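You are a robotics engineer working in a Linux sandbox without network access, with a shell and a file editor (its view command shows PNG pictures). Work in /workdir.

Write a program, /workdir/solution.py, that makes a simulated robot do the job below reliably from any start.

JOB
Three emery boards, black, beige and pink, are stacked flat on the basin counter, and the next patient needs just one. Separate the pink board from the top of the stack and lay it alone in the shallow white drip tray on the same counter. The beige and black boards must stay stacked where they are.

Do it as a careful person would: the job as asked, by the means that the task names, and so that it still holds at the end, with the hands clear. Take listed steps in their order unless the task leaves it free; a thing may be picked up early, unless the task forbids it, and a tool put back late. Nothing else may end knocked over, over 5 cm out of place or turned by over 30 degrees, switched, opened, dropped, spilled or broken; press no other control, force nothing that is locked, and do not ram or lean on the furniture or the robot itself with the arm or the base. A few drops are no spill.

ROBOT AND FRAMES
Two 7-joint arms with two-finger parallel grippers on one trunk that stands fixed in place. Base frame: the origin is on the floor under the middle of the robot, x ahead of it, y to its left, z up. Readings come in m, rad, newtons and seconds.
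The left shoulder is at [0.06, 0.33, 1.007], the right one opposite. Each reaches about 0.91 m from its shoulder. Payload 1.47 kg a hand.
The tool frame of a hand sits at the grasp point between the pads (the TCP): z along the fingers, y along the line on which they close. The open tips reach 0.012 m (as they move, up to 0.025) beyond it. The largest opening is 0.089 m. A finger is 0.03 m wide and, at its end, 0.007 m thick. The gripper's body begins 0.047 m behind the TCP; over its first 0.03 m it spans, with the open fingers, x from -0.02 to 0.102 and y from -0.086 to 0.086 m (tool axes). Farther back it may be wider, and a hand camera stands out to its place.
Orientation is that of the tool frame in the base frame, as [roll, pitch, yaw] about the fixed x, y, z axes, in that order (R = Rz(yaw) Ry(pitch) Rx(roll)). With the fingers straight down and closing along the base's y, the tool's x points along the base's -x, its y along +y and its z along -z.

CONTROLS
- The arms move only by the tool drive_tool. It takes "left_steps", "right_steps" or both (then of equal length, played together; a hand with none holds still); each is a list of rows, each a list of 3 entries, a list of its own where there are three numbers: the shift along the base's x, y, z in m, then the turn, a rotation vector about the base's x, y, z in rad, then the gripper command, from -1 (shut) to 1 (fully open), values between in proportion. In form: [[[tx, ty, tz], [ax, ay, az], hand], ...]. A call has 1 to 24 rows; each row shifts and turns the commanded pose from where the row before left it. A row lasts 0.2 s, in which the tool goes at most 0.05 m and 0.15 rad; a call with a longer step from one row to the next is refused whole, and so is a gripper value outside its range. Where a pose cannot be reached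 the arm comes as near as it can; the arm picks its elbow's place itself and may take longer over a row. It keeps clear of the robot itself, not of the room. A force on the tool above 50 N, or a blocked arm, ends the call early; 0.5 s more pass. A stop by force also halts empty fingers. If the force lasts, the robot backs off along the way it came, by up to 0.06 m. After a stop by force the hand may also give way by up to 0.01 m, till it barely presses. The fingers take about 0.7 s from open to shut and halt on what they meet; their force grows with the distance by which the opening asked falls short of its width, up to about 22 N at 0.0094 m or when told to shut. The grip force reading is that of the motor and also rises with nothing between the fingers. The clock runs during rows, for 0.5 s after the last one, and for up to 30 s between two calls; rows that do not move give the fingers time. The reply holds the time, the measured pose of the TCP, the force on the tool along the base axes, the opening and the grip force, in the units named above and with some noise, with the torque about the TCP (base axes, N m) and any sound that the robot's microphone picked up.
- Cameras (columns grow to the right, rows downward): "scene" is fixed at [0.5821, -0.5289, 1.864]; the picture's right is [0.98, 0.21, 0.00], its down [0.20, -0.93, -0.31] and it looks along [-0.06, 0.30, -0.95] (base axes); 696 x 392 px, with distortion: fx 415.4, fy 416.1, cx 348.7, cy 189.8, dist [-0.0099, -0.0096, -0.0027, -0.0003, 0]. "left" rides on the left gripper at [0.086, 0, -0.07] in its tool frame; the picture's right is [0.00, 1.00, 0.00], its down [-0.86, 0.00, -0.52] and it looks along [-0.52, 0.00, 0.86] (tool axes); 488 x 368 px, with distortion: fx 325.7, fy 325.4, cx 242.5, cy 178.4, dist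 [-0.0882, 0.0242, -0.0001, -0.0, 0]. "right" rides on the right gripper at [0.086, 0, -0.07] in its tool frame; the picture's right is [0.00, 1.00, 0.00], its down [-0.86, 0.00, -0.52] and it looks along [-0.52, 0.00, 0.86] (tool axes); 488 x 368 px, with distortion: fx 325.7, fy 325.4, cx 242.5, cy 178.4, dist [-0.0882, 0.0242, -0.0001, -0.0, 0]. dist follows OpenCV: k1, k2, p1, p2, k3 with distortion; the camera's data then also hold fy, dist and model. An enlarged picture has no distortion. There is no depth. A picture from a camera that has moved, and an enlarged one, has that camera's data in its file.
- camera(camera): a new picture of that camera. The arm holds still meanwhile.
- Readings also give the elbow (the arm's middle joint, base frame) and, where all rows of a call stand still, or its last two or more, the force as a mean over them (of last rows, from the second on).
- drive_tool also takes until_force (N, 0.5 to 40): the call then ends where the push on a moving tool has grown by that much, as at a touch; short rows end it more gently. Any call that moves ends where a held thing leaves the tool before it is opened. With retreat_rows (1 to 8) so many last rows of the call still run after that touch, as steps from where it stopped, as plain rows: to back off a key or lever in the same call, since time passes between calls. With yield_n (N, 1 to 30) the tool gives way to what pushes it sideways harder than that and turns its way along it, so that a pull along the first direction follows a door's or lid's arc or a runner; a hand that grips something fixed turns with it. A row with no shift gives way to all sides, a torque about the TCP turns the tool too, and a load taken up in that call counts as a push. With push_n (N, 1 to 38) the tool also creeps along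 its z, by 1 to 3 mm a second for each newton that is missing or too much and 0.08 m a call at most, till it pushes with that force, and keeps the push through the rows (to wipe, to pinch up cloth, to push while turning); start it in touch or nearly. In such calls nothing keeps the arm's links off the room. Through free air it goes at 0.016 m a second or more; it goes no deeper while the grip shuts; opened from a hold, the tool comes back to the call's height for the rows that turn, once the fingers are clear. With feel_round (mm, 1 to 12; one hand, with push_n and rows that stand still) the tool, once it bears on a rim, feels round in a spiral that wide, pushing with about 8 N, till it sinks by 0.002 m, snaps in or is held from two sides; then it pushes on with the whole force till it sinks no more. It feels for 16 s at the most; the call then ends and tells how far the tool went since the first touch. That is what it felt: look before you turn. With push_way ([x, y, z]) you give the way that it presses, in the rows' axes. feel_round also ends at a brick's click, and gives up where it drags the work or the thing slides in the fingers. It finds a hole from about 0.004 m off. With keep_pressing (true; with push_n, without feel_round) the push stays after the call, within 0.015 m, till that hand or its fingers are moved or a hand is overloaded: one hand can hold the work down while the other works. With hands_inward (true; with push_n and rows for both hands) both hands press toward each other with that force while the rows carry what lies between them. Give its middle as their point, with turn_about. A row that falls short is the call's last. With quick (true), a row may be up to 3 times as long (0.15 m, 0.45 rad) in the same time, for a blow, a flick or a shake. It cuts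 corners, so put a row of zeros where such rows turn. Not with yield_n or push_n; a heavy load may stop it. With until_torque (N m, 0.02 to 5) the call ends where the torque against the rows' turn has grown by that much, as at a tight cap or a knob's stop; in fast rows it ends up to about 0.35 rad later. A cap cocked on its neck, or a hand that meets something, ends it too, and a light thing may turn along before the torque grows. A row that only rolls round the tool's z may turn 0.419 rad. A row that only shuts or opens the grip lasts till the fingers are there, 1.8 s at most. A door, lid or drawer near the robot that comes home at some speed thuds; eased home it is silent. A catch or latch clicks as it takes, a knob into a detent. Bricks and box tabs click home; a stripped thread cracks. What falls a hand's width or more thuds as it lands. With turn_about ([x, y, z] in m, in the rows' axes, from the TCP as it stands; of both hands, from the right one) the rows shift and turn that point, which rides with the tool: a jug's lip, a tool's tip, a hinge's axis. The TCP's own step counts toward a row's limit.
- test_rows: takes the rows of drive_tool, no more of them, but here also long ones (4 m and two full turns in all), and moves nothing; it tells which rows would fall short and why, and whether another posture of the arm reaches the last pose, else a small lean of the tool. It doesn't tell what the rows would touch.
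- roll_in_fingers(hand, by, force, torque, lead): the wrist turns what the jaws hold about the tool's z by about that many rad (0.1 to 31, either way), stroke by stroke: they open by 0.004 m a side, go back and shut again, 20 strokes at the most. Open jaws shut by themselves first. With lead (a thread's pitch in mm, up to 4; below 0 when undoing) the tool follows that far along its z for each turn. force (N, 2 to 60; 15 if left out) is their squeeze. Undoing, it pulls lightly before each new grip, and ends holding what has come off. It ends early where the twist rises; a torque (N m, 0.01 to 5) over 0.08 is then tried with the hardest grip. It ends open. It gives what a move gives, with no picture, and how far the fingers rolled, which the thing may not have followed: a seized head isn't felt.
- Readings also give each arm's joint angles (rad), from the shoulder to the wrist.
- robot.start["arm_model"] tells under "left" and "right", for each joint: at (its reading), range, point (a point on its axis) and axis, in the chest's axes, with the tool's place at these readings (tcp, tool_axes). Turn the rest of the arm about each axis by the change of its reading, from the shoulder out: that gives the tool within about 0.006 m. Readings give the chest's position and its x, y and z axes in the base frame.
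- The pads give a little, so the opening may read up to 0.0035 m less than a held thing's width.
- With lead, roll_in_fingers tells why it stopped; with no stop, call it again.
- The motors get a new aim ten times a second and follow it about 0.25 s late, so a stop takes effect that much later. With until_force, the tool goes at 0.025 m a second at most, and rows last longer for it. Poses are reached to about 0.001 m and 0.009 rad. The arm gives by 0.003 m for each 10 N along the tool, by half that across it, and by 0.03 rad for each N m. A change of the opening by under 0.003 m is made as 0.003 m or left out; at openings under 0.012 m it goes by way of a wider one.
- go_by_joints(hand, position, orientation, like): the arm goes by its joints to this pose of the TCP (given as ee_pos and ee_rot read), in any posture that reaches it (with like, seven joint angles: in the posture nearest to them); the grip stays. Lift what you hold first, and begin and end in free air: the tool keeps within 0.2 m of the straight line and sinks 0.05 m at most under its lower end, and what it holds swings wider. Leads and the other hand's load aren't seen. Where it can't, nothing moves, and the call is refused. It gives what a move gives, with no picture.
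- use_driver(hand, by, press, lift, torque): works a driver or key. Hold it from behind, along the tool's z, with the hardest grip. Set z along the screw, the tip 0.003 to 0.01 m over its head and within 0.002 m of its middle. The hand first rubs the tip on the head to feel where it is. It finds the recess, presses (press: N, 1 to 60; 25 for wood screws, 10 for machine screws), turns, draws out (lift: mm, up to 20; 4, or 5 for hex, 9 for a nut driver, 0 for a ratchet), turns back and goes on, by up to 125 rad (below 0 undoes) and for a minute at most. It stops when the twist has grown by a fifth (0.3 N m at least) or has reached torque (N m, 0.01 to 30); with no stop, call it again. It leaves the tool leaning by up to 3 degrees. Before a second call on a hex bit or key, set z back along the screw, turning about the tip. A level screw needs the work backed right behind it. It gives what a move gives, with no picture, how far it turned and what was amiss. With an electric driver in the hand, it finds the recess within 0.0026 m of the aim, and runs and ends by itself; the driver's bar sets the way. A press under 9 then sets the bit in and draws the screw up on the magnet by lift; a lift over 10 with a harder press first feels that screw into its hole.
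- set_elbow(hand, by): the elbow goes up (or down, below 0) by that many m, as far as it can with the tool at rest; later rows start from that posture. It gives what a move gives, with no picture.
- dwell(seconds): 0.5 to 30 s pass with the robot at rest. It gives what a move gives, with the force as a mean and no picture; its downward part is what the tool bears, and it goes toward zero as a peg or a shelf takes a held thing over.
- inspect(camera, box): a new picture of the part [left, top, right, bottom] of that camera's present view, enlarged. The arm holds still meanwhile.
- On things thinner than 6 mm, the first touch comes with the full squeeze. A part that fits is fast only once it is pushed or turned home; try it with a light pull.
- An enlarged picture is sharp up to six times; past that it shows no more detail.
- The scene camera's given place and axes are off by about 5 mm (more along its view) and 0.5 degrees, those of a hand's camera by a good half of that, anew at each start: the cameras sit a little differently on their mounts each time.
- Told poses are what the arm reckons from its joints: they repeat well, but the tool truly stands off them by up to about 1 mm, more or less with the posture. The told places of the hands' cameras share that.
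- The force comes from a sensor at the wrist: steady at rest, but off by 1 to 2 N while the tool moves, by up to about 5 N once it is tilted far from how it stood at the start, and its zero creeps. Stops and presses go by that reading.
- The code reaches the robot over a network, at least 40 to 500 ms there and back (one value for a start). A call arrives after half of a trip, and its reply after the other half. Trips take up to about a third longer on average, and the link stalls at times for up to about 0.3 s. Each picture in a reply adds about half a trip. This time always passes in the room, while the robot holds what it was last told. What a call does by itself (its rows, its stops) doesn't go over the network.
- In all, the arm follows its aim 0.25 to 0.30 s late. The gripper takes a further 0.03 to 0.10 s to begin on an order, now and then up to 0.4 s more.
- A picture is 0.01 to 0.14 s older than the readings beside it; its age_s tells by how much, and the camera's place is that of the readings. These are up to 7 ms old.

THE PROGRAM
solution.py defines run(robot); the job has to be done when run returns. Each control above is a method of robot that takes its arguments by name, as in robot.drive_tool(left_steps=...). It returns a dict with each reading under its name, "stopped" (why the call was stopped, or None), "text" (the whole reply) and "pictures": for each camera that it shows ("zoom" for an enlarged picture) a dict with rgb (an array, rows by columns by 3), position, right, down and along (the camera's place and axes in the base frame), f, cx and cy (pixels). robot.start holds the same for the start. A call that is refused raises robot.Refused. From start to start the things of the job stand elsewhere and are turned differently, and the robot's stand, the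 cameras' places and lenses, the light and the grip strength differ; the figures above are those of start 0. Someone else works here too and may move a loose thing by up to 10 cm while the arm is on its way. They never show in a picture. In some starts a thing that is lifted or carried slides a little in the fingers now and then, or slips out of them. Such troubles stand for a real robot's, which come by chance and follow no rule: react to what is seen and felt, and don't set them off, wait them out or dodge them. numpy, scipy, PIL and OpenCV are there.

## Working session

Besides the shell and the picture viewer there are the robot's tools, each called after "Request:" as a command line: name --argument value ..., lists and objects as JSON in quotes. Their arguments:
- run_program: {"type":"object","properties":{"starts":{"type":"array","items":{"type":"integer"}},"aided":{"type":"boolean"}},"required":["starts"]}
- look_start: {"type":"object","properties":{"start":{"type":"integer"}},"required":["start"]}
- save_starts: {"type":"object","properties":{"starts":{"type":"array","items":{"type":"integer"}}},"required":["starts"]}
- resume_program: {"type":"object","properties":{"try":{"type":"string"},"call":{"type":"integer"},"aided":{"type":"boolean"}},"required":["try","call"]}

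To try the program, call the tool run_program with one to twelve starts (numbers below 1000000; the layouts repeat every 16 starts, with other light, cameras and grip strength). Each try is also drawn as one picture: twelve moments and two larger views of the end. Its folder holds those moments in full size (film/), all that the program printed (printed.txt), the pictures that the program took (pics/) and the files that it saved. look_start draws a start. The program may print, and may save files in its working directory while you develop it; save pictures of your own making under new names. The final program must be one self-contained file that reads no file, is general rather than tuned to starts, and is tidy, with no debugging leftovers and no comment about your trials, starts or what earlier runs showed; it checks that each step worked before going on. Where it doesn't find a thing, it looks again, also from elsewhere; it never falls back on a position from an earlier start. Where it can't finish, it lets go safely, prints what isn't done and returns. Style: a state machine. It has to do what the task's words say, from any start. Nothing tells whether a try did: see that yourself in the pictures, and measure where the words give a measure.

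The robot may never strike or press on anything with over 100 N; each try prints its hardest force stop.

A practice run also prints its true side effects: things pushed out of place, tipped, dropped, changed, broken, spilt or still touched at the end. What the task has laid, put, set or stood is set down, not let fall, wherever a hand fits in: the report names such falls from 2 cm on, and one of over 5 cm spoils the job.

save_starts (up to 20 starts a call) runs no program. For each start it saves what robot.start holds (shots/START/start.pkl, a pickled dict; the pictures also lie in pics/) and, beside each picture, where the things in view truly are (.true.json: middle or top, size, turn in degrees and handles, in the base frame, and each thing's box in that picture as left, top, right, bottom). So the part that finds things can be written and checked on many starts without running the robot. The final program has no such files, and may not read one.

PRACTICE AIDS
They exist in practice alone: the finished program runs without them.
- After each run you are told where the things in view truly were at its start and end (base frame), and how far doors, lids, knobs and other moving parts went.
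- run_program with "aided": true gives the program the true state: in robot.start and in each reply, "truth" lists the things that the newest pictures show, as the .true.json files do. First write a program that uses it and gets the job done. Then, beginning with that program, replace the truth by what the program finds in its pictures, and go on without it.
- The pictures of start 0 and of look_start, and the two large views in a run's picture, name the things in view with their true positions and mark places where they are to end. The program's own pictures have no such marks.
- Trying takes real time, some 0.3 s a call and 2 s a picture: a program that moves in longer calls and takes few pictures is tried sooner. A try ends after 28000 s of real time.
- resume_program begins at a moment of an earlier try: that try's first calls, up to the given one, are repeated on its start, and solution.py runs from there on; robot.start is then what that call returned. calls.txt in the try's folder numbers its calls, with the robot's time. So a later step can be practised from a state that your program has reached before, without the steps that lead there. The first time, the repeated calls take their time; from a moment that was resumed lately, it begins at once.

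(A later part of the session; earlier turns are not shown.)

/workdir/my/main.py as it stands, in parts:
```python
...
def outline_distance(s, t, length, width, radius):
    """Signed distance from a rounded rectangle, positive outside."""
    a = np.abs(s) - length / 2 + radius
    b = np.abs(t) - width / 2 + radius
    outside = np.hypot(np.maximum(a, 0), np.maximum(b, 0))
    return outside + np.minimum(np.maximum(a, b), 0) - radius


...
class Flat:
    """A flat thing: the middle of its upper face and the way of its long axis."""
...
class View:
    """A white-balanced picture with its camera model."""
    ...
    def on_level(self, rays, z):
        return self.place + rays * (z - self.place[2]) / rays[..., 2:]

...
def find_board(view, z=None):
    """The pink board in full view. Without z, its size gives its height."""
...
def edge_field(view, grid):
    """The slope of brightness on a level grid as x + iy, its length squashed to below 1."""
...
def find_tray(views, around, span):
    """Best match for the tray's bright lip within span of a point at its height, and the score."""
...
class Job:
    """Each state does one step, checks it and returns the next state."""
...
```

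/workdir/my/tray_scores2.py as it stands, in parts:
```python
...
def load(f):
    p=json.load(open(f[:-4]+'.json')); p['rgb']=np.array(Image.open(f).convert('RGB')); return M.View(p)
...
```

```bash
cd /workdir; cp my/main.py solution.py; cat > my/follow_scores.py <<'E'
import json, glob, numpy as np, sys, re, pickle
from PIL import Image
from multiprocessing import Pool
from scipy import fft
sys.path.insert(0,'my')
import main as M
def pic(f):
    p=json.load(open(f[:-4]+'.json')); p['rgb']=np.array(Image.open(f).convert('RGB')); return p
def volume(views, around, span):
    cell = 0.002
    count = fft.next_fast_len(int(2 * (span + M.TRAY_LENGTH * 0.65) / cell))
    steps = (np.arange(count) - count // 2) * cell
    x, y = np.meshgrid(steps, steps, indexing="ij")
    grid = around + np.stack([x, y, np.zeros_like(x)], axis=-1)
    spectrum = fft.fft2(sum(M.edge_field(view, grid) for view in views))
    in_range = np.hypot(x, y) <= span
    S=[]
    for yaw in np.radians(np.arange(0, 180, 2)):
        s, t = x * np.cos(yaw) + y * np.sin(yaw), y * np.cos(yaw) - x * np.sin(yaw)
        gap = M.outline_distance(s, t, M.TRAY_LENGTH, M.TRAY_WIDTH, M.TRAY_CORNER)
        dx, dy = np.gradient(gap, cell)
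        inside, edge, outside = (np.exp(-((gap - at) / 0.0025) ** 2) for at in (-0.006, 0, 0.007))
        pattern = ((inside + outside) / 2 - edge) * (dx + 1j * dy) / edge.sum()
        S.append(fft.ifft2(spectrum * np.conj(fft.fft2(fft.ifftshift(pattern)))).real * in_range)
    return np.array(S),x,y
def one(d):
    fs=[f for f in sorted(glob.glob(d+'/pics/*.png')) if '/000_' not in f]
    sc=[f for f in fs if 'scene' in f]; rt=[f for f in fs if 'right' in f]
    S=M.View(pic(sc[0])); b0=M.find_board(S); b=M.find_board(M.View(pic(rt[1])))
    shift=b.middle-S.on_level(b0.middle-S.place,b.middle[2])
    tray,_=M.find_tray([M.View(pic(sc[-1]),shift)],np.array([.61,-.13,.938]),.45)
    out=[]
    i=fs.index(sc[-2])
    for views in ([M.View(pic(sc[1]),shift)],[M.View(pic(sc[-2]),shift),M.View(pic(fs[i+1]))]):
        V,x,y=volume(views,tray.middle,.13)
        dy=np.abs((np.arange(0,180,2)-np.degrees(tray.yaw)+90)%180-90)[:,None,None]
        near=(np.hypot(x,y)<.02)[None]&(dy<10)
        out.append((round(float(V[near].max()),2),round(float(V[~near].max()),2)))
    return d,out
if __name__=='__main__':
    with Pool(2) as P:
        for d,o in sorted(P.map(one,sorted(glob.glob('runs/02[345]_start*'))),key=lambda r:-r[1][1][1]): print(d,'draw_off true/false',o[0],'carry true/false',o[1])
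E
python3 my/follow_scores.py
```

```text
runs/025_start77231 draw_off true/false (1.12, 0.64) carry true/false (0.92, 0.71)
runs/024_start2007 draw_off true/false (1.11, 0.59) carry true/false (1.03, 0.7)
runs/023_start1009 draw_off true/false (1.06, 0.56) carry true/false (0.87, 0.67)
runs/023_start1008 draw_off true/false (1.17, 0.64) carry true/false (0.85, 0.65)
runs/023_start1001 draw_off true/false (0.93, 0.47) carry true/false (0.77, 0.62)
runs/024_start2009 draw_off true/false (0.94, 0.47) carry true/false (0.72, 0.61)
runs/024_start2014 draw_off true/false (0.93, 0.47) carry true/false (0.89, 0.61)
runs/025_start31417 draw_off true/false (1.2, 0.68) carry true/false (1.05, 0.6)
runs/025_start560020 draw_off true/false (1.07, 0.62) carry true/false (0.86, 0.6)
runs/023_start1010 draw_off true/false (0.93, 0.5) carry true/false (0.85, 0.59)
runs/024_start2005 draw_off true/false (1.06, 0.59) carry true/false (0.78, 0.58)
runs/023_start1000 draw_off true/false (1.19, 0.7) carry true/false (0.8, 0.56)
runs/023_start1003 draw_off true/false (1.1, 0.62) carry true/false (0.93, 0.55)
runs/023_start1007 draw_off true/false (1.05, 0.55) carry true/false (0.71, 0.55)
runs/025_start228833 draw_off true/false (1.04, 0.53) carry true/false (0.62, 0.55)
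runs/025_start671349 draw_off true/false (1.08, 0.56) carry true/false (0.86, 0.55)
runs/024_start2012 draw_off true/false (1.1, 0.57) carry true/false (0.74, 0.54)
runs/025_start345682 draw_off true/false (0.99, 0.52) carry true/false (0.76, 0.53)
runs/024_start2006 draw_off true/false (1.07, 0.5) carry true/false (0.51, 0.52)
runs/024_start2013 draw_off true/false (1.08, 0.59) carry true/false (0.77, 0.52)
runs/025_start783910 draw_off true/false (0.99, 0.54) carry true/false (0.83, 0.52)
runs/023_start1005 draw_off true/false (1.07, 0.63) carry true/false (0.72, 0.5)
runs/023_start1011 draw_off true/false (0.99, 0.47) carry true/false (0.8, 0.5)
runs/023_start1004 draw_off true/false (0.98, 0.54) carry true/false (0.65, 0.47)
runs/024_start2004 draw_off true/false (1.04, 0.63) carry true/false (0.77, 0.47)
runs/024_start2011 draw_off true/false (1.15, 0.62) carry true/false (0.76, 0.46)
runs/025_start419203 draw_off true/false (0.63, 0.43) carry true/false (0.69, 0.46)
runs/025_start52718 draw_off true/false (0.94, 0.47) carry true/false (0.6, 0.46)
runs/023_start1002 draw_off true/false (0.95, 0.49) carry true/false (0.73, 0.45)
runs/024_start2008 draw_off true/false (0.96, 0.47) carry true/false (0.62, 0.45)
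runs/025_start954328 draw_off true/false (1.06, 0.54) carry true/false (0.81, 0.44)
runs/023_start1006 draw_off true/false (1.04, 0.56) carry true/false (0.58, 0.41)
runs/024_start2010 draw_off true/false (1.04, 0.57) carry true/false (0.61, 0.4)
runs/024_start2015 draw_off true/false (0.8, 0.44) carry true/false (0.4, 0.37)
runs/025_start890487 draw_off true/false (1.04, 0.55) carry true/false (0.63, 0.36)
runs/025_start104512 draw_off true/false (0.87, 0.48) carry true/false (0.49, 0.35)
```

```bash
cd /workdir; cat > my/inj5.py <<'E'


def _once(name, change):
    f=getattr(Job,name); done=[]
    def g(self):
        r=f(self)
        if not done:
            done.append(1); change(self); print('INJECTED after',name)
        return r
    g.__name__=name
    setattr(Job,name,g)
def _board_after_survey(j):
    j.board=j.board_in_scene=Flat(j.board.middle+[0.0,0.10*_SIGN,0],j.board.yaw+0.3*_SIGN)
def _board_after_approach(j):
    j.board=Flat(j.board.middle+[0.01,0.07*_SIGN,0],j.board.yaw+0.15*_SIGN)
def _tray_after_pinch(j):
    j.tray=Flat(j.tray.middle+[0.08*_SIGN,0.03,0],j.tray.yaw+0.25*_SIGN)
def _tray_after_draw(j):
    j.tray=Flat(j.tray.middle+[0.05*_SIGN,0.03,0],j.tray.yaw+0.2)
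def run(robot):
    global _SIGN
    k=int(abs(robot.start['pictures']['scene']['position'][0])*1e4)
    _SIGN=1 if k%2 else -1
    print('case',k//2%2,_SIGN)
    if k//2%2: _once('survey',_board_after_survey); _once('pinch',_tray_after_pinch)
    else: _once('choose_grip',_board_after_approach); _once('draw_off',_tray_after_draw)
    Job(robot).run()
E
cat my/main.py my/inj5.py > solution.py
```

```text
(no output)
```

Request:
run_program --starts '[2004,2005,2006,2008,2010,2011,2013,2014]' --aided true

```text
start 2004: the program ran to its end; ended at 47 s after 33 calls; force stops 0; side effects: none; picture: runs/027_start2004/film.png
truly, at the start (base frame, m): emery board middle [0.61, -0.16, 0.941], turned -90.0 degrees; drip mat top [0.697, -0.455, 0.934], turned 4.0 degrees; drip tray middle [0.697, -0.455, 0.934], turned 4.0 degrees; pot autoclave start button middle [0.665, 0.367, 0.97], slid to -0.0 (shut 0.0, open 0.003); emery board middle [0.61, -0.145, 0.937], turned -90.0 degrees; emery board middle [0.61, -0.13, 0.932], turned -90.0 degrees
truly, at the end (base frame, m): emery board middle [0.693, -0.462, 0.936], turned -176.0 degrees; drip mat top [0.697, -0.455, 0.934], turned 4.0 degrees; pot autoclave start button middle [0.665, 0.367, 0.97], slid to -0.0 (shut 0.0, open 0.003); emery board middle [0.61, -0.145, 0.937], turned -90.0 degrees; emery board middle [0.61, -0.13, 0.932], turned -90.0 degrees
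truly, parts that move: pot autoclave start button slides from 0 (shut) to 3 (open) mm: -0 at the start, -0 to -0 on the way, -0 at the end; cold tap turns from 0 (shut) to 120 (open) degrees: 0 at the start, 0 to 0 on the way, 0 at the end; hot tap turns from 0 (shut) to 120 (open) degrees: 0 at the start, 0 to 0 on the way, 0 at the end; air pump power switch turns from -10 (shut) to 10 (open) degrees: -10 at the start, -10 to -10 on the way, -10 at the end; towel dispenser cover turns from 0 (shut) to 92 (open) degrees: -0 at the start, -0 to -0 on the way, -0 at the end
case 1 -1
INJECTED after survey
INJECTED after pinch
Done: the pink board lies alone in the drip tray, the other two are still stacked.

start 2005: the program ran to its end; ended at 70 s after 39 calls; force stops 0; side effects: none; picture: runs/027_start2005/film.png
truly, at the start (base frame, m): emery board middle [0.66, -0.11, 0.941], turned -90.0 degrees; drip mat top [0.731, -0.379, 0.934], turned -3.0 degrees; emery board middle [0.66, -0.08, 0.932], turned -90.0 degrees; emery board middle [0.66, -0.095, 0.937], turned -90.0 degrees
truly, at the end (base frame, m): emery board middle [0.733, -0.382, 0.936], turned 176.0 degrees; drip mat top [0.731, -0.379, 0.934], turned -3.0 degrees
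truly, parts that move: air pump power switch turns from -10 (shut) to 10 (open) degrees: -10 at the start, -10 to -10 on the way, -10 at the end
case 1 1
INJECTED after survey
tip_over: the pink board is not in full view below the hand
INJECTED after pinch
Done: the pink board lies alone in the drip tray, the other two are still stacked.

start 2006: the program ran to its end; ended at 77 s after 51 calls; force stops 0; side effects: none; picture: runs/027_start2006/film.png
truly, at the start (base frame, m): emery board middle [0.56, -0.11, 0.941], turned -90.0 degrees; drip mat top [0.654, -0.372, 0.934], turned -11.0 degrees; drip tray middle [0.654, -0.372, 0.934], turned -11.0 degrees; emery board middle [0.56, -0.08, 0.932], turned -90.0 degrees; emery board middle [0.56, -0.095, 0.937], turned -90.0 degrees
truly, at the end (base frame, m): emery board middle [0.657, -0.375, 0.936], turned 173.0 degrees; drip mat top [0.654, -0.372, 0.934], turned -11.0 degrees; emery board middle [0.56, -0.095, 0.937], turned -90.0 degrees; emery board middle [0.56, -0.08, 0.932], turned -90.0 degrees; air pump power switch middle [0.703, 0.209, 0.992], turned to -10.0 degrees (shut -10.0, open 10.0); drip tray middle [0.654, -0.372, 0.934], turned -11.0 degrees
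truly, parts that move: air pump power switch turns from -10 (shut) to 10 (open) degrees: -10 at the start, -10 to -10 on the way, -10 at the end; cold tap turns from 0 (shut) to 120 (open) degrees: 0 at the start, 0 to 0 on the way, 0 at the end; hot tap turns from 0 (shut) to 120 (open) degrees: 0 at the start, 0 to 0 on the way, 0 at the end
case 0 1
INJECTED after choose_grip
line_up: the pink board is not where it should be
INJECTED after draw_off
Done: the pink board lies alone in the drip tray, the other two are still stacked.

start 2008: the program ran to its end; ended at 54 s after 35 calls; force stops 0; side effects: none; picture: runs/027_start2008/film.png
truly, at the start (base frame, m): emery board middle [0.56, -0.16, 0.941], turned -90.0 degrees; drip mat top [0.646, -0.441, 0.934], turned -16.0 degrees; emery board middle [0.56, -0.13, 0.932], turned -90.0 degrees; emery board middle [0.56, -0.145, 0.937], turned -90.0 degrees; drip tray middle [0.646, -0.441, 0.934], turned -16.0 degrees
truly, at the end (base frame, m): emery board middle [0.644, -0.438, 0.936], turned 173.0 degrees; drip mat top [0.646, -0.441, 0.934], turned -16.0 degrees; pot autoclave start button middle [0.615, 0.367, 0.97], slid to -0.0 (shut 0.0, open 0.003); emery board middle [0.56, -0.145, 0.937], turned -90.0 degrees; emery board middle [0.56, -0.13, 0.932], turned -90.0 degrees; air pump power switch middle [0.703, 0.159, 0.992], turned to -10.0 degrees (shut -10.0, open 10.0); air pump middle [0.7, 0.2, 0.966], turned -98.0 degrees; pot autoclave latch middle [0.757, 0.297, 1.272], turned to 0.0 degrees (shut 0.0, open 90.0)
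truly, parts that move: pot autoclave start button slides from 0 (shut) to 3 (open) mm: -0 at the start, -0 to -0 on the way, -0 at the end; air pump power switch turns from -10 (shut) to 10 (open) degrees: -10 at the start, -10 to -10 on the way, -10 at the end; pot autoclave latch turns from 0 (shut) to 90 (open) degrees: 0 at the start, 0 to 0 on the way, 0 at the end; cold tap turns from 0 (shut) to 120 (open) degrees: 0 at the start, 0 to 0 on the way, 0 at the end; hot tap turns from 0 (shut) to 120 (open) degrees: 0 at the start, 0 to 0 on the way, 0 at the end; towel dispenser cover turns from 0 (shut) to 92 (open) degrees: -0 at the start, -0 to -0 on the way, -0 at the end
case 1 -1
INJECTED after survey
INJECTED after pinch
Done: the pink board lies alone in the drip tray, the other two are still stacked.

start 2010: the program ran to its end; ended at 233 s after 128 calls; force stops 0; side effects: none; picture: runs/027_start2010/film.png
truly, at the start (base frame, m): emery board middle [0.61, -0.16, 0.941], turned -90.0 degrees; drip mat top [0.666, -0.418, 0.934], turned 2.0 degrees; emery board middle [0.61, -0.13, 0.932], turned -90.0 degrees; emery board middle [0.61, -0.145, 0.937], turned -90.0 degrees; drip tray middle [0.666, -0.418, 0.934], turned 2.0 degrees; air pump power switch middle [0.753, 0.159, 0.992], turned to -10.0 degrees (shut -10.0, open 10.0)
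truly, at the end (base frame, m): emery board middle [0.666, -0.42, 0.936], turned -178.0 degrees; drip mat top [0.666, -0.418, 0.934], turned 2.0 degrees; pot autoclave start button middle [0.665, 0.367, 0.97], slid to -0.0 (shut 0.0, open 0.003); emery board middle [0.61, -0.145, 0.937], turned -90.0 degrees; emery board middle [0.61, -0.13, 0.932], turned -90.0 degrees
truly, parts that move: air pump power switch turns from -10 (shut) to 10 (open) degrees: -10 at the start, -10 to -10 on the way, -10 at the end; pot autoclave start button slides from 0 (shut) to 3 (open) mm: -0 at the start, -0 to -0 on the way, -0 at the end; cold tap turns from 0 (shut) to 120 (open) degrees: 0 at the start, 0 to 0 on the way, 0 at the end; hot tap turns from 0 (shut) to 120 (open) degrees: 0 at the start, 0 to 0 on the way, 0 at the end
case 0 -1
INJECTED after choose_grip
line_up: the pink board is not where it should be
INJECTED after draw_off
carry: the board has slipped out of the fingers
carry: the board has slipped out of the fingers
line_up: the pink board is not where it should be
Done: the pink board lies alone in the drip tray, the other two are still stacked.

start 2011: the program ran to its end; ended at 125 s after 81 calls; force stops 0; side effects: none; picture: runs/027_start2011/film.png
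truly, at the start (base frame, m): emery board middle [0.61, -0.16, 0.941], turned -90.0 degrees; drip mat top [0.697, -0.445, 0.934], turned 2.0 degrees; emery board middle [0.61, -0.13, 0.932], turned -90.0 degrees; emery board middle [0.61, -0.145, 0.937], turned -90.0 degrees; air pump power switch middle [0.753, 0.159, 0.992], turned to -10.0 degrees (shut -10.0, open 10.0)
truly, at the end (base frame, m): emery board middle [0.696, -0.449, 0.936], turned -178.0 degrees; drip mat top [0.697, -0.445, 0.934], turned 2.0 degrees; emery board middle [0.61, -0.145, 0.937], turned -90.0 degrees; emery board middle [0.61, -0.13, 0.932], turned -90.0 degrees; air pump power switch middle [0.753, 0.159, 0.992], turned to -10.0 degrees (shut -10.0, open 10.0); air pump middle [0.75, 0.2, 0.966], turned -98.0 degrees
truly, parts that move: air pump power switch turns from -10 (shut) to 10 (open) degrees: -10 at the start, -10 to -10 on the way, -10 at the end; cold tap turns from 0 (shut) to 120 (open) degrees: 0 at the start, 0 to 0 on the way, 0 at the end; towel dispenser cover turns from 0 (shut) to 92 (open) degrees: -0 at the start, -0 to -0 on the way, -0 at the end
case 0 -1
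INJECTED after choose_grip
line_up: the pink board is not where it should be
INJECTED after draw_off
carry: the board has slipped out of the fingers
Done: the pink board lies alone in the drip tray, the other two are still stacked.

start 2013: the program ran to its end; ended at 75 s after 51 calls; force stops 0; side effects: none; picture: runs/027_start2013/film.png
truly, at the start (base frame, m): emery board middle [0.61, -0.11, 0.941], turned -90.0 degrees; drip mat top [0.686, -0.41, 0.934], turned 174.0 degrees; emery board middle [0.61, -0.08, 0.932], turned -90.0 degrees; emery board middle [0.61, -0.095, 0.937], turned -90.0 degrees; drip tray middle [0.686, -0.41, 0.934], turned 174.0 degrees
truly, at the end (base frame, m): emery board middle [0.688, -0.412, 0.936], turned 174.0 degrees; drip mat top [0.686, -0.41, 0.934], turned 174.0 degrees; emery board middle [0.61, -0.095, 0.937], turned -90.0 degrees
truly, parts that move: cold tap turns from 0 (shut) to 120 (open) degrees: 0 at the start, 0 to 0 on the way, 0 at the end; hot tap turns from 0 (shut) to 120 (open) degrees: 0 at the start, 0 to 0 on the way, 0 at the end; air pump power switch turns from -10 (shut) to 10 (open) degrees: -10 at the start, -10 to -10 on the way, -10 at the end; towel dispenser cover turns from 0 (shut) to 92 (open) degrees: -0 at the start, -0 to -0 on the way, -0 at the end
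case 0 1
INJECTED after choose_grip
line_up: the pink board is not where it should be
INJECTED after draw_off
Done: the pink board lies alone in the drip tray, the other two are still stacked.

start 2014: the program ran to its end; ended at 74 s after 53 calls; force stops 0; side effects: none; picture: runs/027_start2014/film.png
truly, at the start (base frame, m): emery board middle [0.61, -0.11, 0.941], turned -90.0 degrees; drip mat top [0.698, -0.403, 0.934], turned -2.0 degrees; emery board middle [0.61, -0.08, 0.932], turned -90.0 degrees; emery board middle [0.61, -0.095, 0.937], turned -90.0 degrees; drip tray middle [0.698, -0.403, 0.934], turned -2.0 degrees
truly, at the end (base frame, m): emery board middle [0.696, -0.403, 0.936], turned 178.0 degrees; drip mat top [0.698, -0.403, 0.934], turned -3.0 degrees; emery board middle [0.61, -0.095, 0.937], turned -90.0 degrees; air pump middle [0.75, 0.25, 0.966], turned -98.0 degrees
case 0 -1
INJECTED after choose_grip
line_up: the pink board is not where it should be
INJECTED after draw_off
Done: the pink board lies alone in the drip tray, the other two are still stacked.
```

```bash
cd /workdir; cp my/main.py solution.py; python3 -m py_compile solution.py; grep -nE "truth|pickle|open\(|INJECT|Spy|HOOK" solution.py; wc -l solution.py; tail -4 solution.py; python3 -c "
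import random
random.seed(7)
print([random.randrange(200,62000)*16+k%16 for k in range(24)])"
```

```text
717 solution.py


def run(robot):
    Job(robot).run()
[342752, 161377, 417202, 685747, 53828, 79157, 864374, 565111, 101896, 386649, 614298, 64027, 957100, 535293, 228334, 42527, 93312, 457905, 441682, 76451, 255556, 98309, 581014, 448343]
```

Request:
run_program --starts '[342752,161377,417202,685747,53828,79157,864374,565111,101896,386649,614298,64027]'

```text
start 342752: the program ran to its end; ended at 90 s after 63 calls; force stops 0; side effects: none; picture: runs/028_start342752/film.png
truly, at the start (base frame, m): emery board middle [0.56, -0.16, 0.941], turned -90.0 degrees; drip mat top [0.626, -0.445, 0.934], turned 8.0 degrees; drip tray middle [0.626, -0.445, 0.934], turned 8.0 degrees; pot autoclave start button middle [0.615, 0.367, 0.97], slid to -0.0 (shut 0.0, open 0.003); emery board middle [0.56, -0.145, 0.937], turned -90.0 degrees; emery board middle [0.56, -0.13, 0.932], turned -90.0 degrees; pot autoclave lid middle [0.744, 0.47, 1.247], turned to -0.0 degrees (shut 0.0, open 95.0); cotton jar lid middle [0.86, -0.362, 1.06], turned -90.0 degrees; pot autoclave middle [0.746, 0.455, 1.083], turned -86.0 degrees; cotton jar middle [0.86, -0.362, 1.001], turned -90.0 degrees
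truly, at the end (base frame, m): emery board middle [0.619, -0.444, 0.936], turned -163.0 degrees; drip mat top [0.626, -0.445, 0.934], turned 8.0 degrees; pot autoclave start button middle [0.615, 0.367, 0.97], slid to -0.0 (shut 0.0, open 0.003); emery board middle [0.56, -0.145, 0.937], turned -90.0 degrees; emery board middle [0.56, -0.13, 0.932], turned -90.0 degrees; pot autoclave lid middle [0.744, 0.47, 1.247], turned to -0.0 degrees (shut 0.0, open 95.0); pot autoclave middle [0.746, 0.455, 1.083], turned -86.0 degrees; drip tray middle [0.626, -0.445, 0.934], turned 8.0 degrees
truly, parts that move: pot autoclave start button slides from 0 (shut) to 3 (open) mm: -0 at the start, -0 to -0 on the way, -0 at the end; pot autoclave lid turns from 0 (shut) to 95 (open) degrees: -0 at the start, -0 to -0 on the way, -0 at the end; cold tap turns from 0 (shut) to 120 (open) degrees: 0 at the start, 0 to 0 on the way, 0 at the end; air pump power switch turns from -10 (shut) to 10 (open) degrees: -10 at the start, -10 to -10 on the way, -10 at the end; towel dispenser cover turns from 0 (shut) to 92 (open) degrees: -0 at the start, -0 to -0 on the way, -0 at the end
carry: the board has slipped out of the fingers
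carry: the board has slipped out of the fingers
Done: the pink board lies alone in the drip tray, the other two are still stacked.

start 161377: the program ran to its end; ended at 50 s after 35 calls; force stops 0; side effects: none; picture: runs/028_start161377/film.png
truly, at the start (base frame, m): emery board middle [0.66, -0.11, 0.941], turned -90.0 degrees; drip mat top [0.752, -0.387, 0.934], turned -1.0 degrees; emery board middle [0.66, -0.08, 0.932], turned -90.0 degrees; emery board middle [0.66, -0.095, 0.937], turned -90.0 degrees
truly, at the end (base frame, m): emery board middle [0.753, -0.387, 0.936], turned 178.0 degrees; drip mat top [0.752, -0.387, 0.934], turned -1.0 degrees
truly, parts that move: cold tap turns from 0 (shut) to 120 (open) degrees: 0 at the start, 0 to 0 on the way, 0 at the end; hot tap turns from 0 (shut) to 120 (open) degrees: 0 at the start, 0 to 0 on the way, 0 at the end; air pump power switch turns from -10 (shut) to 10 (open) degrees: -10 at the start, -10 to -10 on the way, -10 at the end; towel dispenser cover turns from 0 (shut) to 92 (open) degrees: -0 at the start, -0 to -0 on the way, -0 at the end
Done: the pink board lies alone in the drip tray, the other two are still stacked.

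start 417202: the program ran to its end; ended at 61 s after 34 calls; force stops 0; side effects: none; picture: runs/028_start417202/film.png
truly, at the start (base frame, m): emery board middle [0.61, -0.16, 0.941], turned -90.0 degrees; drip mat top [0.723, -0.429, 0.934], turned -1.0 degrees; drip tray middle [0.723, -0.429, 0.934], turned -1.0 degrees; emery board middle [0.61, -0.145, 0.937], turned -90.0 degrees; emery board middle [0.61, -0.13, 0.932], turned -90.0 degrees
truly, at the end (base frame, m): emery board middle [0.718, -0.429, 0.936], turned 178.0 degrees; drip mat top [0.723, -0.429, 0.934], turned -1.0 degrees; emery board middle [0.61, -0.145, 0.937], turned -90.0 degrees; emery board middle [0.61, -0.13, 0.932], turned -90.0 degrees; pot autoclave start button middle [0.665, 0.367, 0.97], slid to -0.0 (shut 0.0, open 0.003)
truly, parts that move: pot autoclave start button slides from 0 (shut) to 3 (open) mm: -0 at the start, -0 to -0 on the way, -0 at the end; cold tap turns from 0 (shut) to 120 (open) degrees: 0 at the start, 0 to 0 on the way, 0 at the end; hot tap turns from 0 (shut) to 120 (open) degrees: 0 at the start, 0 to 0 on the way, 0 at the end; air pump power switch turns from -10 (shut) to 10 (open) degrees: -10 at the start, -10 to -10 on the way, -10 at the end; towel dispenser cover turns from 0 (shut) to 92 (open) degrees: -0 at the start, -0 to -0 on the way, -0 at the end
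Done: the pink board lies alone in the drip tray, the other two are still stacked.

start 685747: the program ran to its end; ended at 61 s after 34 calls; force stops 0; side effects: none; picture: runs/028_start685747/film.png
truly, at the start (base frame, m): emery board middle [0.61, -0.11, 0.941], turned -90.0 degrees; drip mat top [0.676, -0.37, 0.934], turned -5.0 degrees; emery board middle [0.61, -0.08, 0.932], turned -90.0 degrees; emery board middle [0.61, -0.095, 0.937], turned -90.0 degrees; air pump power switch middle [0.753, 0.209, 0.992], turned to -10.0 degrees (shut -10.0, open 10.0); air pump middle [0.75, 0.25, 0.966], turned -98.0 degrees; drip tray middle [0.676, -0.37, 0.934], turned -5.0 degrees; air pump cord middle [0.873, 0.198, 0.941]
truly, at the end (base frame, m): emery board middle [0.674, -0.366, 0.936], turned 176.0 degrees; drip mat top [0.676, -0.37, 0.934], turned -5.0 degrees; air pump power switch middle [0.753, 0.209, 0.992], turned to -10.0 degrees (shut -10.0, open 10.0); air pump middle [0.75, 0.25, 0.966], turned -98.0 degrees; emery board middle [0.61, -0.095, 0.937], turned -90.0 degrees
truly, parts that move: air pump power switch turns from -10 (shut) to 10 (open) degrees: -10 at the start, -10 to -10 on the way, -10 at the end; hot tap turns from 0 (shut) to 120 (open) degrees: 0 at the start, 0 to 0 on the way, 0 at the end
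Done: the pink board lies alone in the drip tray, the other two are still stacked.

start 53828: the program ran to its end; ended at 60 s after 34 calls; force stops 0; side effects: none; picture: runs/028_start53828/film.png
truly, at the start (base frame, m): emery board middle [0.61, -0.16, 0.941], turned -90.0 degrees; drip mat top [0.697, -0.455, 0.934], turned 4.0 degrees; emery board middle [0.61, -0.13, 0.932], turned -90.0 degrees; emery board middle [0.61, -0.145, 0.937], turned -90.0 degrees
truly, at the end (base frame, m): emery board middle [0.698, -0.452, 0.936], turned -176.0 degrees; drip mat top [0.697, -0.455, 0.934], turned 4.0 degrees; emery board middle [0.61, -0.145, 0.937], turned -90.0 degrees; emery board middle [0.61, -0.13, 0.932], turned -90.0 degrees; pot autoclave start button middle [0.665, 0.367, 0.97], slid to -0.0 (shut 0.0, open 0.003)
truly, parts that move: pot autoclave start button slides from 0 (shut) to 3 (open) mm: -0 at the start, -0 to -0 on the way, -0 at the end; cold tap turns from 0 (shut) to 120 (open) degrees: 0 at the start, 0 to 0 on the way, 0 at the end; air pump power switch turns from -10 (shut) to 10 (open) degrees: -10 at the start, -10 to -10 on the way, -10 at the end; towel dispenser cover turns from 0 (shut) to 92 (open) degrees: -0 at the start, -0 to -0 on the way, -0 at the end
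Done: the pink board lies alone in the drip tray, the other two are still stacked.

start 79157: the program ran to its end; ended at 58 s after 34 calls; force stops 0; side effects: none; picture: runs/028_start79157/film.png
truly, at the start (base frame, m): emery board middle [0.66, -0.11, 0.941], turned -90.0 degrees; drip mat top [0.731, -0.379, 0.934], turned -3.0 degrees; pot autoclave start button middle [0.715, 0.417, 0.97], slid to -0.0 (shut 0.0, open 0.003); pot autoclave middle [0.846, 0.506, 1.083], turned -86.0 degrees; pot autoclave lid middle [0.844, 0.52, 1.247], turned to -0.0 degrees (shut 0.0, open 95.0)
truly, at the end (base frame, m): emery board middle [0.723, -0.376, 0.936], turned 176.0 degrees; drip mat top [0.731, -0.379, 0.934], turned -3.0 degrees; pot autoclave start button middle [0.715, 0.417, 0.97], slid to -0.0 (shut 0.0, open 0.003); pot autoclave middle [0.846, 0.506, 1.083], turned -86.0 degrees; pot autoclave lid middle [0.844, 0.52, 1.247], turned to -0.0 degrees (shut 0.0, open 95.0)
truly, parts that move: pot autoclave start button slides from 0 (shut) to 3 (open) mm: -0 at the start, -0 to -0 on the way, -0 at the end; pot autoclave lid turns from 0 (shut) to 95 (open) degrees: -0 at the start, -0 to -0 on the way, -0 at the end; cold tap turns from 0 (shut) to 120 (open) degrees: 0 at the start, 0 to 0 on the way, 0 at the end; hot tap turns from 0 (shut) to 120 (open) degrees: 0 at the start, 0 to 0 on the way, 0 at the end; air pump power switch turns from -10 (shut) to 10 (open) degrees: -10 at the start, -10 to -10 on the way, -10 at the end
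Done: the pink board lies alone in the drip tray, the other two are still stacked.

start 864374: the program ran to its end; ended at 54 s after 33 calls; force stops 0; side effects: none; picture: runs/028_start864374/film.png
truly, at the start (base frame, m): emery board middle [0.56, -0.11, 0.941], turned -90.0 degrees; drip mat top [0.654, -0.372, 0.934], turned -11.0 degrees; pot autoclave start button middle [0.615, 0.417, 0.97], slid to -0.0 (shut 0.0, open 0.003); drip tray middle [0.654, -0.372, 0.934], turned -11.0 degrees; emery board middle [0.56, -0.095, 0.937], turned -90.0 degrees; pot autoclave lid middle [0.744, 0.52, 1.247], turned to -0.0 degrees (shut 0.0, open 95.0); emery board middle [0.56, -0.08, 0.932], turned -90.0 degrees; pot autoclave vent knob middle [0.745, 0.513, 1.302], turned to 0.0 degrees (shut 0.0, open 90.0); pot autoclave latch middle [0.757, 0.347, 1.272], turned to 0.0 degrees (shut 0.0, open 90.0); pot autoclave middle [0.746, 0.505, 1.083], turned -86.0 degrees
truly, at the end (base frame, m): emery board middle [0.65, -0.369, 0.936], turned 173.0 degrees; drip mat top [0.654, -0.372, 0.934], turned -11.0 degrees; pot autoclave start button middle [0.615, 0.417, 0.97], slid to -0.0 (shut 0.0, open 0.003); emery board middle [0.56, -0.095, 0.937], turned -90.0 degrees; emery board middle [0.56, -0.08, 0.932], turned -90.0 degrees; pot autoclave lid middle [0.744, 0.52, 1.247], turned to -0.0 degrees (shut 0.0, open 95.0); pot autoclave vent knob middle [0.745, 0.513, 1.302], turned to 0.0 degrees (shut 0.0, open 90.0); pot autoclave latch middle [0.757, 0.347, 1.272], turned to 0.0 degrees (shut 0.0, open 90.0); pot autoclave middle [0.746, 0.505, 1.083], turned -86.0 degrees; drip tray middle [0.654, -0.372, 0.934], turned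 -11.0 degrees
truly, parts that move: pot autoclave start button slides from 0 (shut) to 3 (open) mm: -0 at the start, -0 to -0 on the way, -0 at the end; pot autoclave lid turns from 0 (shut) to 95 (open) degrees: -0 at the start, -0 to -0 on the way, -0 at the end; pot autoclave vent knob turns from 0 (shut) to 90 (open) degrees: 0 at the start, 0 to 0 on the way, 0 at the end; pot autoclave latch turns from 0 (shut) to 90 (open) degrees: 0 at the start, 0 to 0 on the way, 0 at the end; cold tap turns from 0 (shut) to 120 (open) degrees: 0 at the start, 0 to 0 on the way, 0 at the end; hot tap turns from 0 (shut) to 120 (open) degrees: 0 at the start, 0 to 0 on the way, 0 at the end; air pump power switch turns from -10 (shut) to 10 (open) degrees: -10 at the start, -10 to -10 on the way, -10 at the end; towel dispenser cover turns from 0 (shut) to 92 (open) degrees: -0 at the start, -0 to -0 on the way, -0 at the end
Done: the pink board lies alone in the drip tray, the other two are still stacked.

start 565111: the program ran to its end; ended at 59 s after 34 calls; force stops 0; side effects: none; picture: runs/028_start565111/film.png
truly, at the start (base frame, m): emery board middle [0.66, -0.16, 0.941], turned -90.0 degrees; drip mat top [0.75, -0.424, 0.934], turned 169.0 degrees
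truly, at the end (base frame, m): emery board middle [0.752, -0.431, 0.936], turned 173.0 degrees; drip mat top [0.75, -0.424, 0.934], turned 169.0 degrees
truly, parts that move: cold tap turns from 0 (shut) to 120 (open) degrees: 0 at the start, 0 to 0 on the way, 0 at the end; hot tap turns from 0 (shut) to 120 (open) degrees: 0 at the start, 0 to 0 on the way, 0 at the end; air pump power switch turns from -10 (shut) to 10 (open) degrees: -10 at the start, -10 to -10 on the way, -10 at the end
Done: the pink board lies alone in the drip tray, the other two are still stacked.

start 101896: the program ran to its end; ended at 59 s after 33 calls; force stops 0; side effects: none; picture: runs/028_start101896/film.png
truly, at the start (base frame, m): emery board middle [0.56, -0.16, 0.941], turned -90.0 degrees; drip mat top [0.646, -0.441, 0.934], turned -16.0 degrees; pot autoclave start button middle [0.615, 0.367, 0.97], slid to -0.0 (shut 0.0, open 0.003); drip tray middle [0.646, -0.441, 0.934], turned -16.0 degrees; pot autoclave lid middle [0.744, 0.47, 1.247], turned to -0.0 degrees (shut 0.0, open 95.0); pot autoclave middle [0.746, 0.455, 1.083], turned -86.0 degrees
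truly, at the end (base frame, m): emery board middle [0.649, -0.444, 0.936], turned 173.0 degrees; drip mat top [0.646, -0.441, 0.934], turned -16.0 degrees; pot autoclave start button middle [0.615, 0.367, 0.97], slid to -0.0 (shut 0.0, open 0.003); emery board middle [0.56, -0.145, 0.937], turned -90.0 degrees; emery board middle [0.56, -0.13, 0.932], turned -90.0 degrees; pot autoclave lid middle [0.744, 0.47, 1.247], turned to -0.0 degrees (shut 0.0, open 95.0); pot autoclave middle [0.746, 0.455, 1.083], turned -86.0 degrees
truly, parts that move: pot autoclave start button slides from 0 (shut) to 3 (open) mm: -0 at the start, -0 to -0 on the way, -0 at the end; pot autoclave lid turns from 0 (shut) to 95 (open) degrees: -0 at the start, -0 to -0 on the way, -0 at the end; cold tap turns from 0 (shut) to 120 (open) degrees: 0 at the start, 0 to 0 on the way, 0 at the end; air pump power switch turns from -10 (shut) to 10 (open) degrees: -10 at the start, -10 to -10 on the way, -10 at the end; towel dispenser cover turns from 0 (shut) to 92 (open) degrees: -0 at the start, -0 to -0 on the way, -0 at the end
Done: the pink board lies alone in the drip tray, the other two are still stacked.

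start 386649: the program ran to its end; ended at 44 s after 30 calls; force stops 0; side effects: none; picture: runs/028_start386649/film.png
truly, at the start (base frame, m): emery board middle [0.56, -0.11, 0.941], turned -90.0 degrees; drip mat top [0.653, -0.383, 0.934], turned -6.0 degrees; emery board middle [0.56, -0.08, 0.932], turned -90.0 degrees; emery board middle [0.56, -0.095, 0.937], turned -90.0 degrees; air pump middle [0.7, 0.25, 0.966], turned -98.0 degrees; drip tray middle [0.653, -0.383, 0.934], turned -6.0 degrees
truly, at the end (base frame, m): emery board middle [0.639, -0.378, 0.936], turned -165.0 degrees; drip mat top [0.653, -0.383, 0.934], turned -6.0 degrees; air pump middle [0.7, 0.25, 0.966], turned -98.0 degrees; emery board middle [0.56, -0.095, 0.937], turned -90.0 degrees; emery board middle [0.56, -0.08, 0.932], turned -90.0 degrees; drip tray middle [0.653, -0.383, 0.934], turned -6.0 degrees
truly, parts that move: cold tap turns from 0 (shut) to 120 (open) degrees: 0 at the start, 0 to 0 on the way, 0 at the end; hot tap turns from 0 (shut) to 120 (open) degrees: 0 at the start, 0 to 0 on the way, 0 at the end; towel dispenser cover turns from 0 (shut) to 92 (open) degrees: -0 at the start, -0 to -0 on the way, -0 at the end
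carry: the board has slipped out of the fingers
Done: the pink board lies alone in the drip tray, the other two are still stacked.

start 614298: the program ran to its end; ended at 51 s after 34 calls; force stops 0; side effects: none; picture: runs/028_start614298/film.png
truly, at the start (base frame, m): emery board middle [0.61, -0.16, 0.941], turned -90.0 degrees; drip mat top [0.666, -0.418, 0.934], turned 2.0 degrees; pot autoclave start button middle [0.665, 0.367, 0.97], slid to -0.0 (shut 0.0, open 0.003); pot autoclave middle [0.796, 0.456, 1.083], turned -86.0 degrees; pot autoclave lid middle [0.794, 0.47, 1.247], turned to -0.0 degrees (shut 0.0, open 95.0); pot autoclave vent knob middle [0.795, 0.463, 1.302], turned to 0.0 degrees (shut 0.0, open 90.0); drip tray middle [0.666, -0.418, 0.934], turned 2.0 degrees; pot autoclave latch middle [0.807, 0.298, 1.272], turned to 0.0 degrees (shut 0.0, open 90.0); air pump middle [0.75, 0.2, 0.966], turned -98.0 degrees
truly, at the end (base frame, m): emery board middle [0.664, -0.413, 0.936], turned -178.0 degrees; drip mat top [0.666, -0.418, 0.934], turned 2.0 degrees; pot autoclave start button middle [0.665, 0.367, 0.97], slid to -0.0 (shut 0.0, open 0.003); pot autoclave middle [0.796, 0.456, 1.083], turned -86.0 degrees; pot autoclave lid middle [0.794, 0.47, 1.247], turned to -0.0 degrees (shut 0.0, open 95.0); pot autoclave vent knob middle [0.795, 0.463, 1.302], turned to 0.0 degrees (shut 0.0, open 90.0); pot autoclave latch middle [0.807, 0.298, 1.272], turned to 0.0 degrees (shut 0.0, open 90.0); emery board middle [0.61, -0.145, 0.937], turned -90.0 degrees; emery board middle [0.61, -0.13, 0.932], turned -90.0 degrees; air pump middle [0.75, 0.2, 0.966], turned -98.0 degrees
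truly, parts that move: pot autoclave start button slides from 0 (shut) to 3 (open) mm: -0 at the start, -0 to -0 on the way, -0 at the end; pot autoclave lid turns from 0 (shut) to 95 (open) degrees: -0 at the start, -0 to -0 on the way, -0 at the end; pot autoclave vent knob turns from 0 (shut) to 90 (open) degrees: 0 at the start, 0 to 0 on the way, 0 at the end; pot autoclave latch turns from 0 (shut) to 90 (open) degrees: 0 at the start, 0 to 0 on the way, 0 at the end; cold tap turns from 0 (shut) to 120 (open) degrees: 0 at the start, 0 to 0 on the way, 0 at the end; air pump power switch turns from -10 (shut) to 10 (open) degrees: -10 at the start, -10 to -10 on the way, -10 at the end; towel dispenser cover turns from 0 (shut) to 92 (open) degrees: -0 at the start, -0 to -0 on the way, -0 at the end
Done: the pink board lies alone in the drip tray, the other two are still stacked.

start 64027: the program ran to its end; ended at 45 s after 32 calls; force stops 0; side effects: none; picture: runs/028_start64027/film.png
truly, at the start (base frame, m): emery board middle [0.61, -0.16, 0.941], turned -90.0 degrees; drip mat top [0.697, -0.445, 0.934], turned 2.0 degrees; drip tray middle [0.697, -0.445, 0.934], turned 2.0 degrees; pot autoclave start button middle [0.665, 0.367, 0.97], slid to -0.0 (shut 0.0, open 0.003)
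truly, at the end (base frame, m): emery board middle [0.694, -0.458, 0.936], turned -178.0 degrees; drip mat top [0.697, -0.445, 0.934], turned 2.0 degrees; pot autoclave start button middle [0.665, 0.367, 0.97], slid to -0.0 (shut 0.0, open 0.003); emery board middle [0.61, -0.145, 0.937], turned -90.0 degrees; emery board middle [0.61, -0.13, 0.932], turned -90.0 degrees
truly, parts that move: pot autoclave start button slides from 0 (shut) to 3 (open) mm: -0 at the start, -0 to -0 on the way, -0 at the end; cold tap turns from 0 (shut) to 120 (open) degrees: 0 at the start, 0 to 0 on the way, 0 at the end; hot tap turns from 0 (shut) to 120 (open) degrees: 0 at the start, 0 to 0 on the way, 0 at the end; air pump power switch turns from -10 (shut) to 10 (open) degrees: -10 at the start, -10 to -10 on the way, -10 at the end; towel dispenser cover turns from 0 (shut) to 92 (open) degrees: -0 at the start, -0 to -0 on the way, -0 at the end
Done: the pink board lies alone in the drip tray, the other two are still stacked.
```

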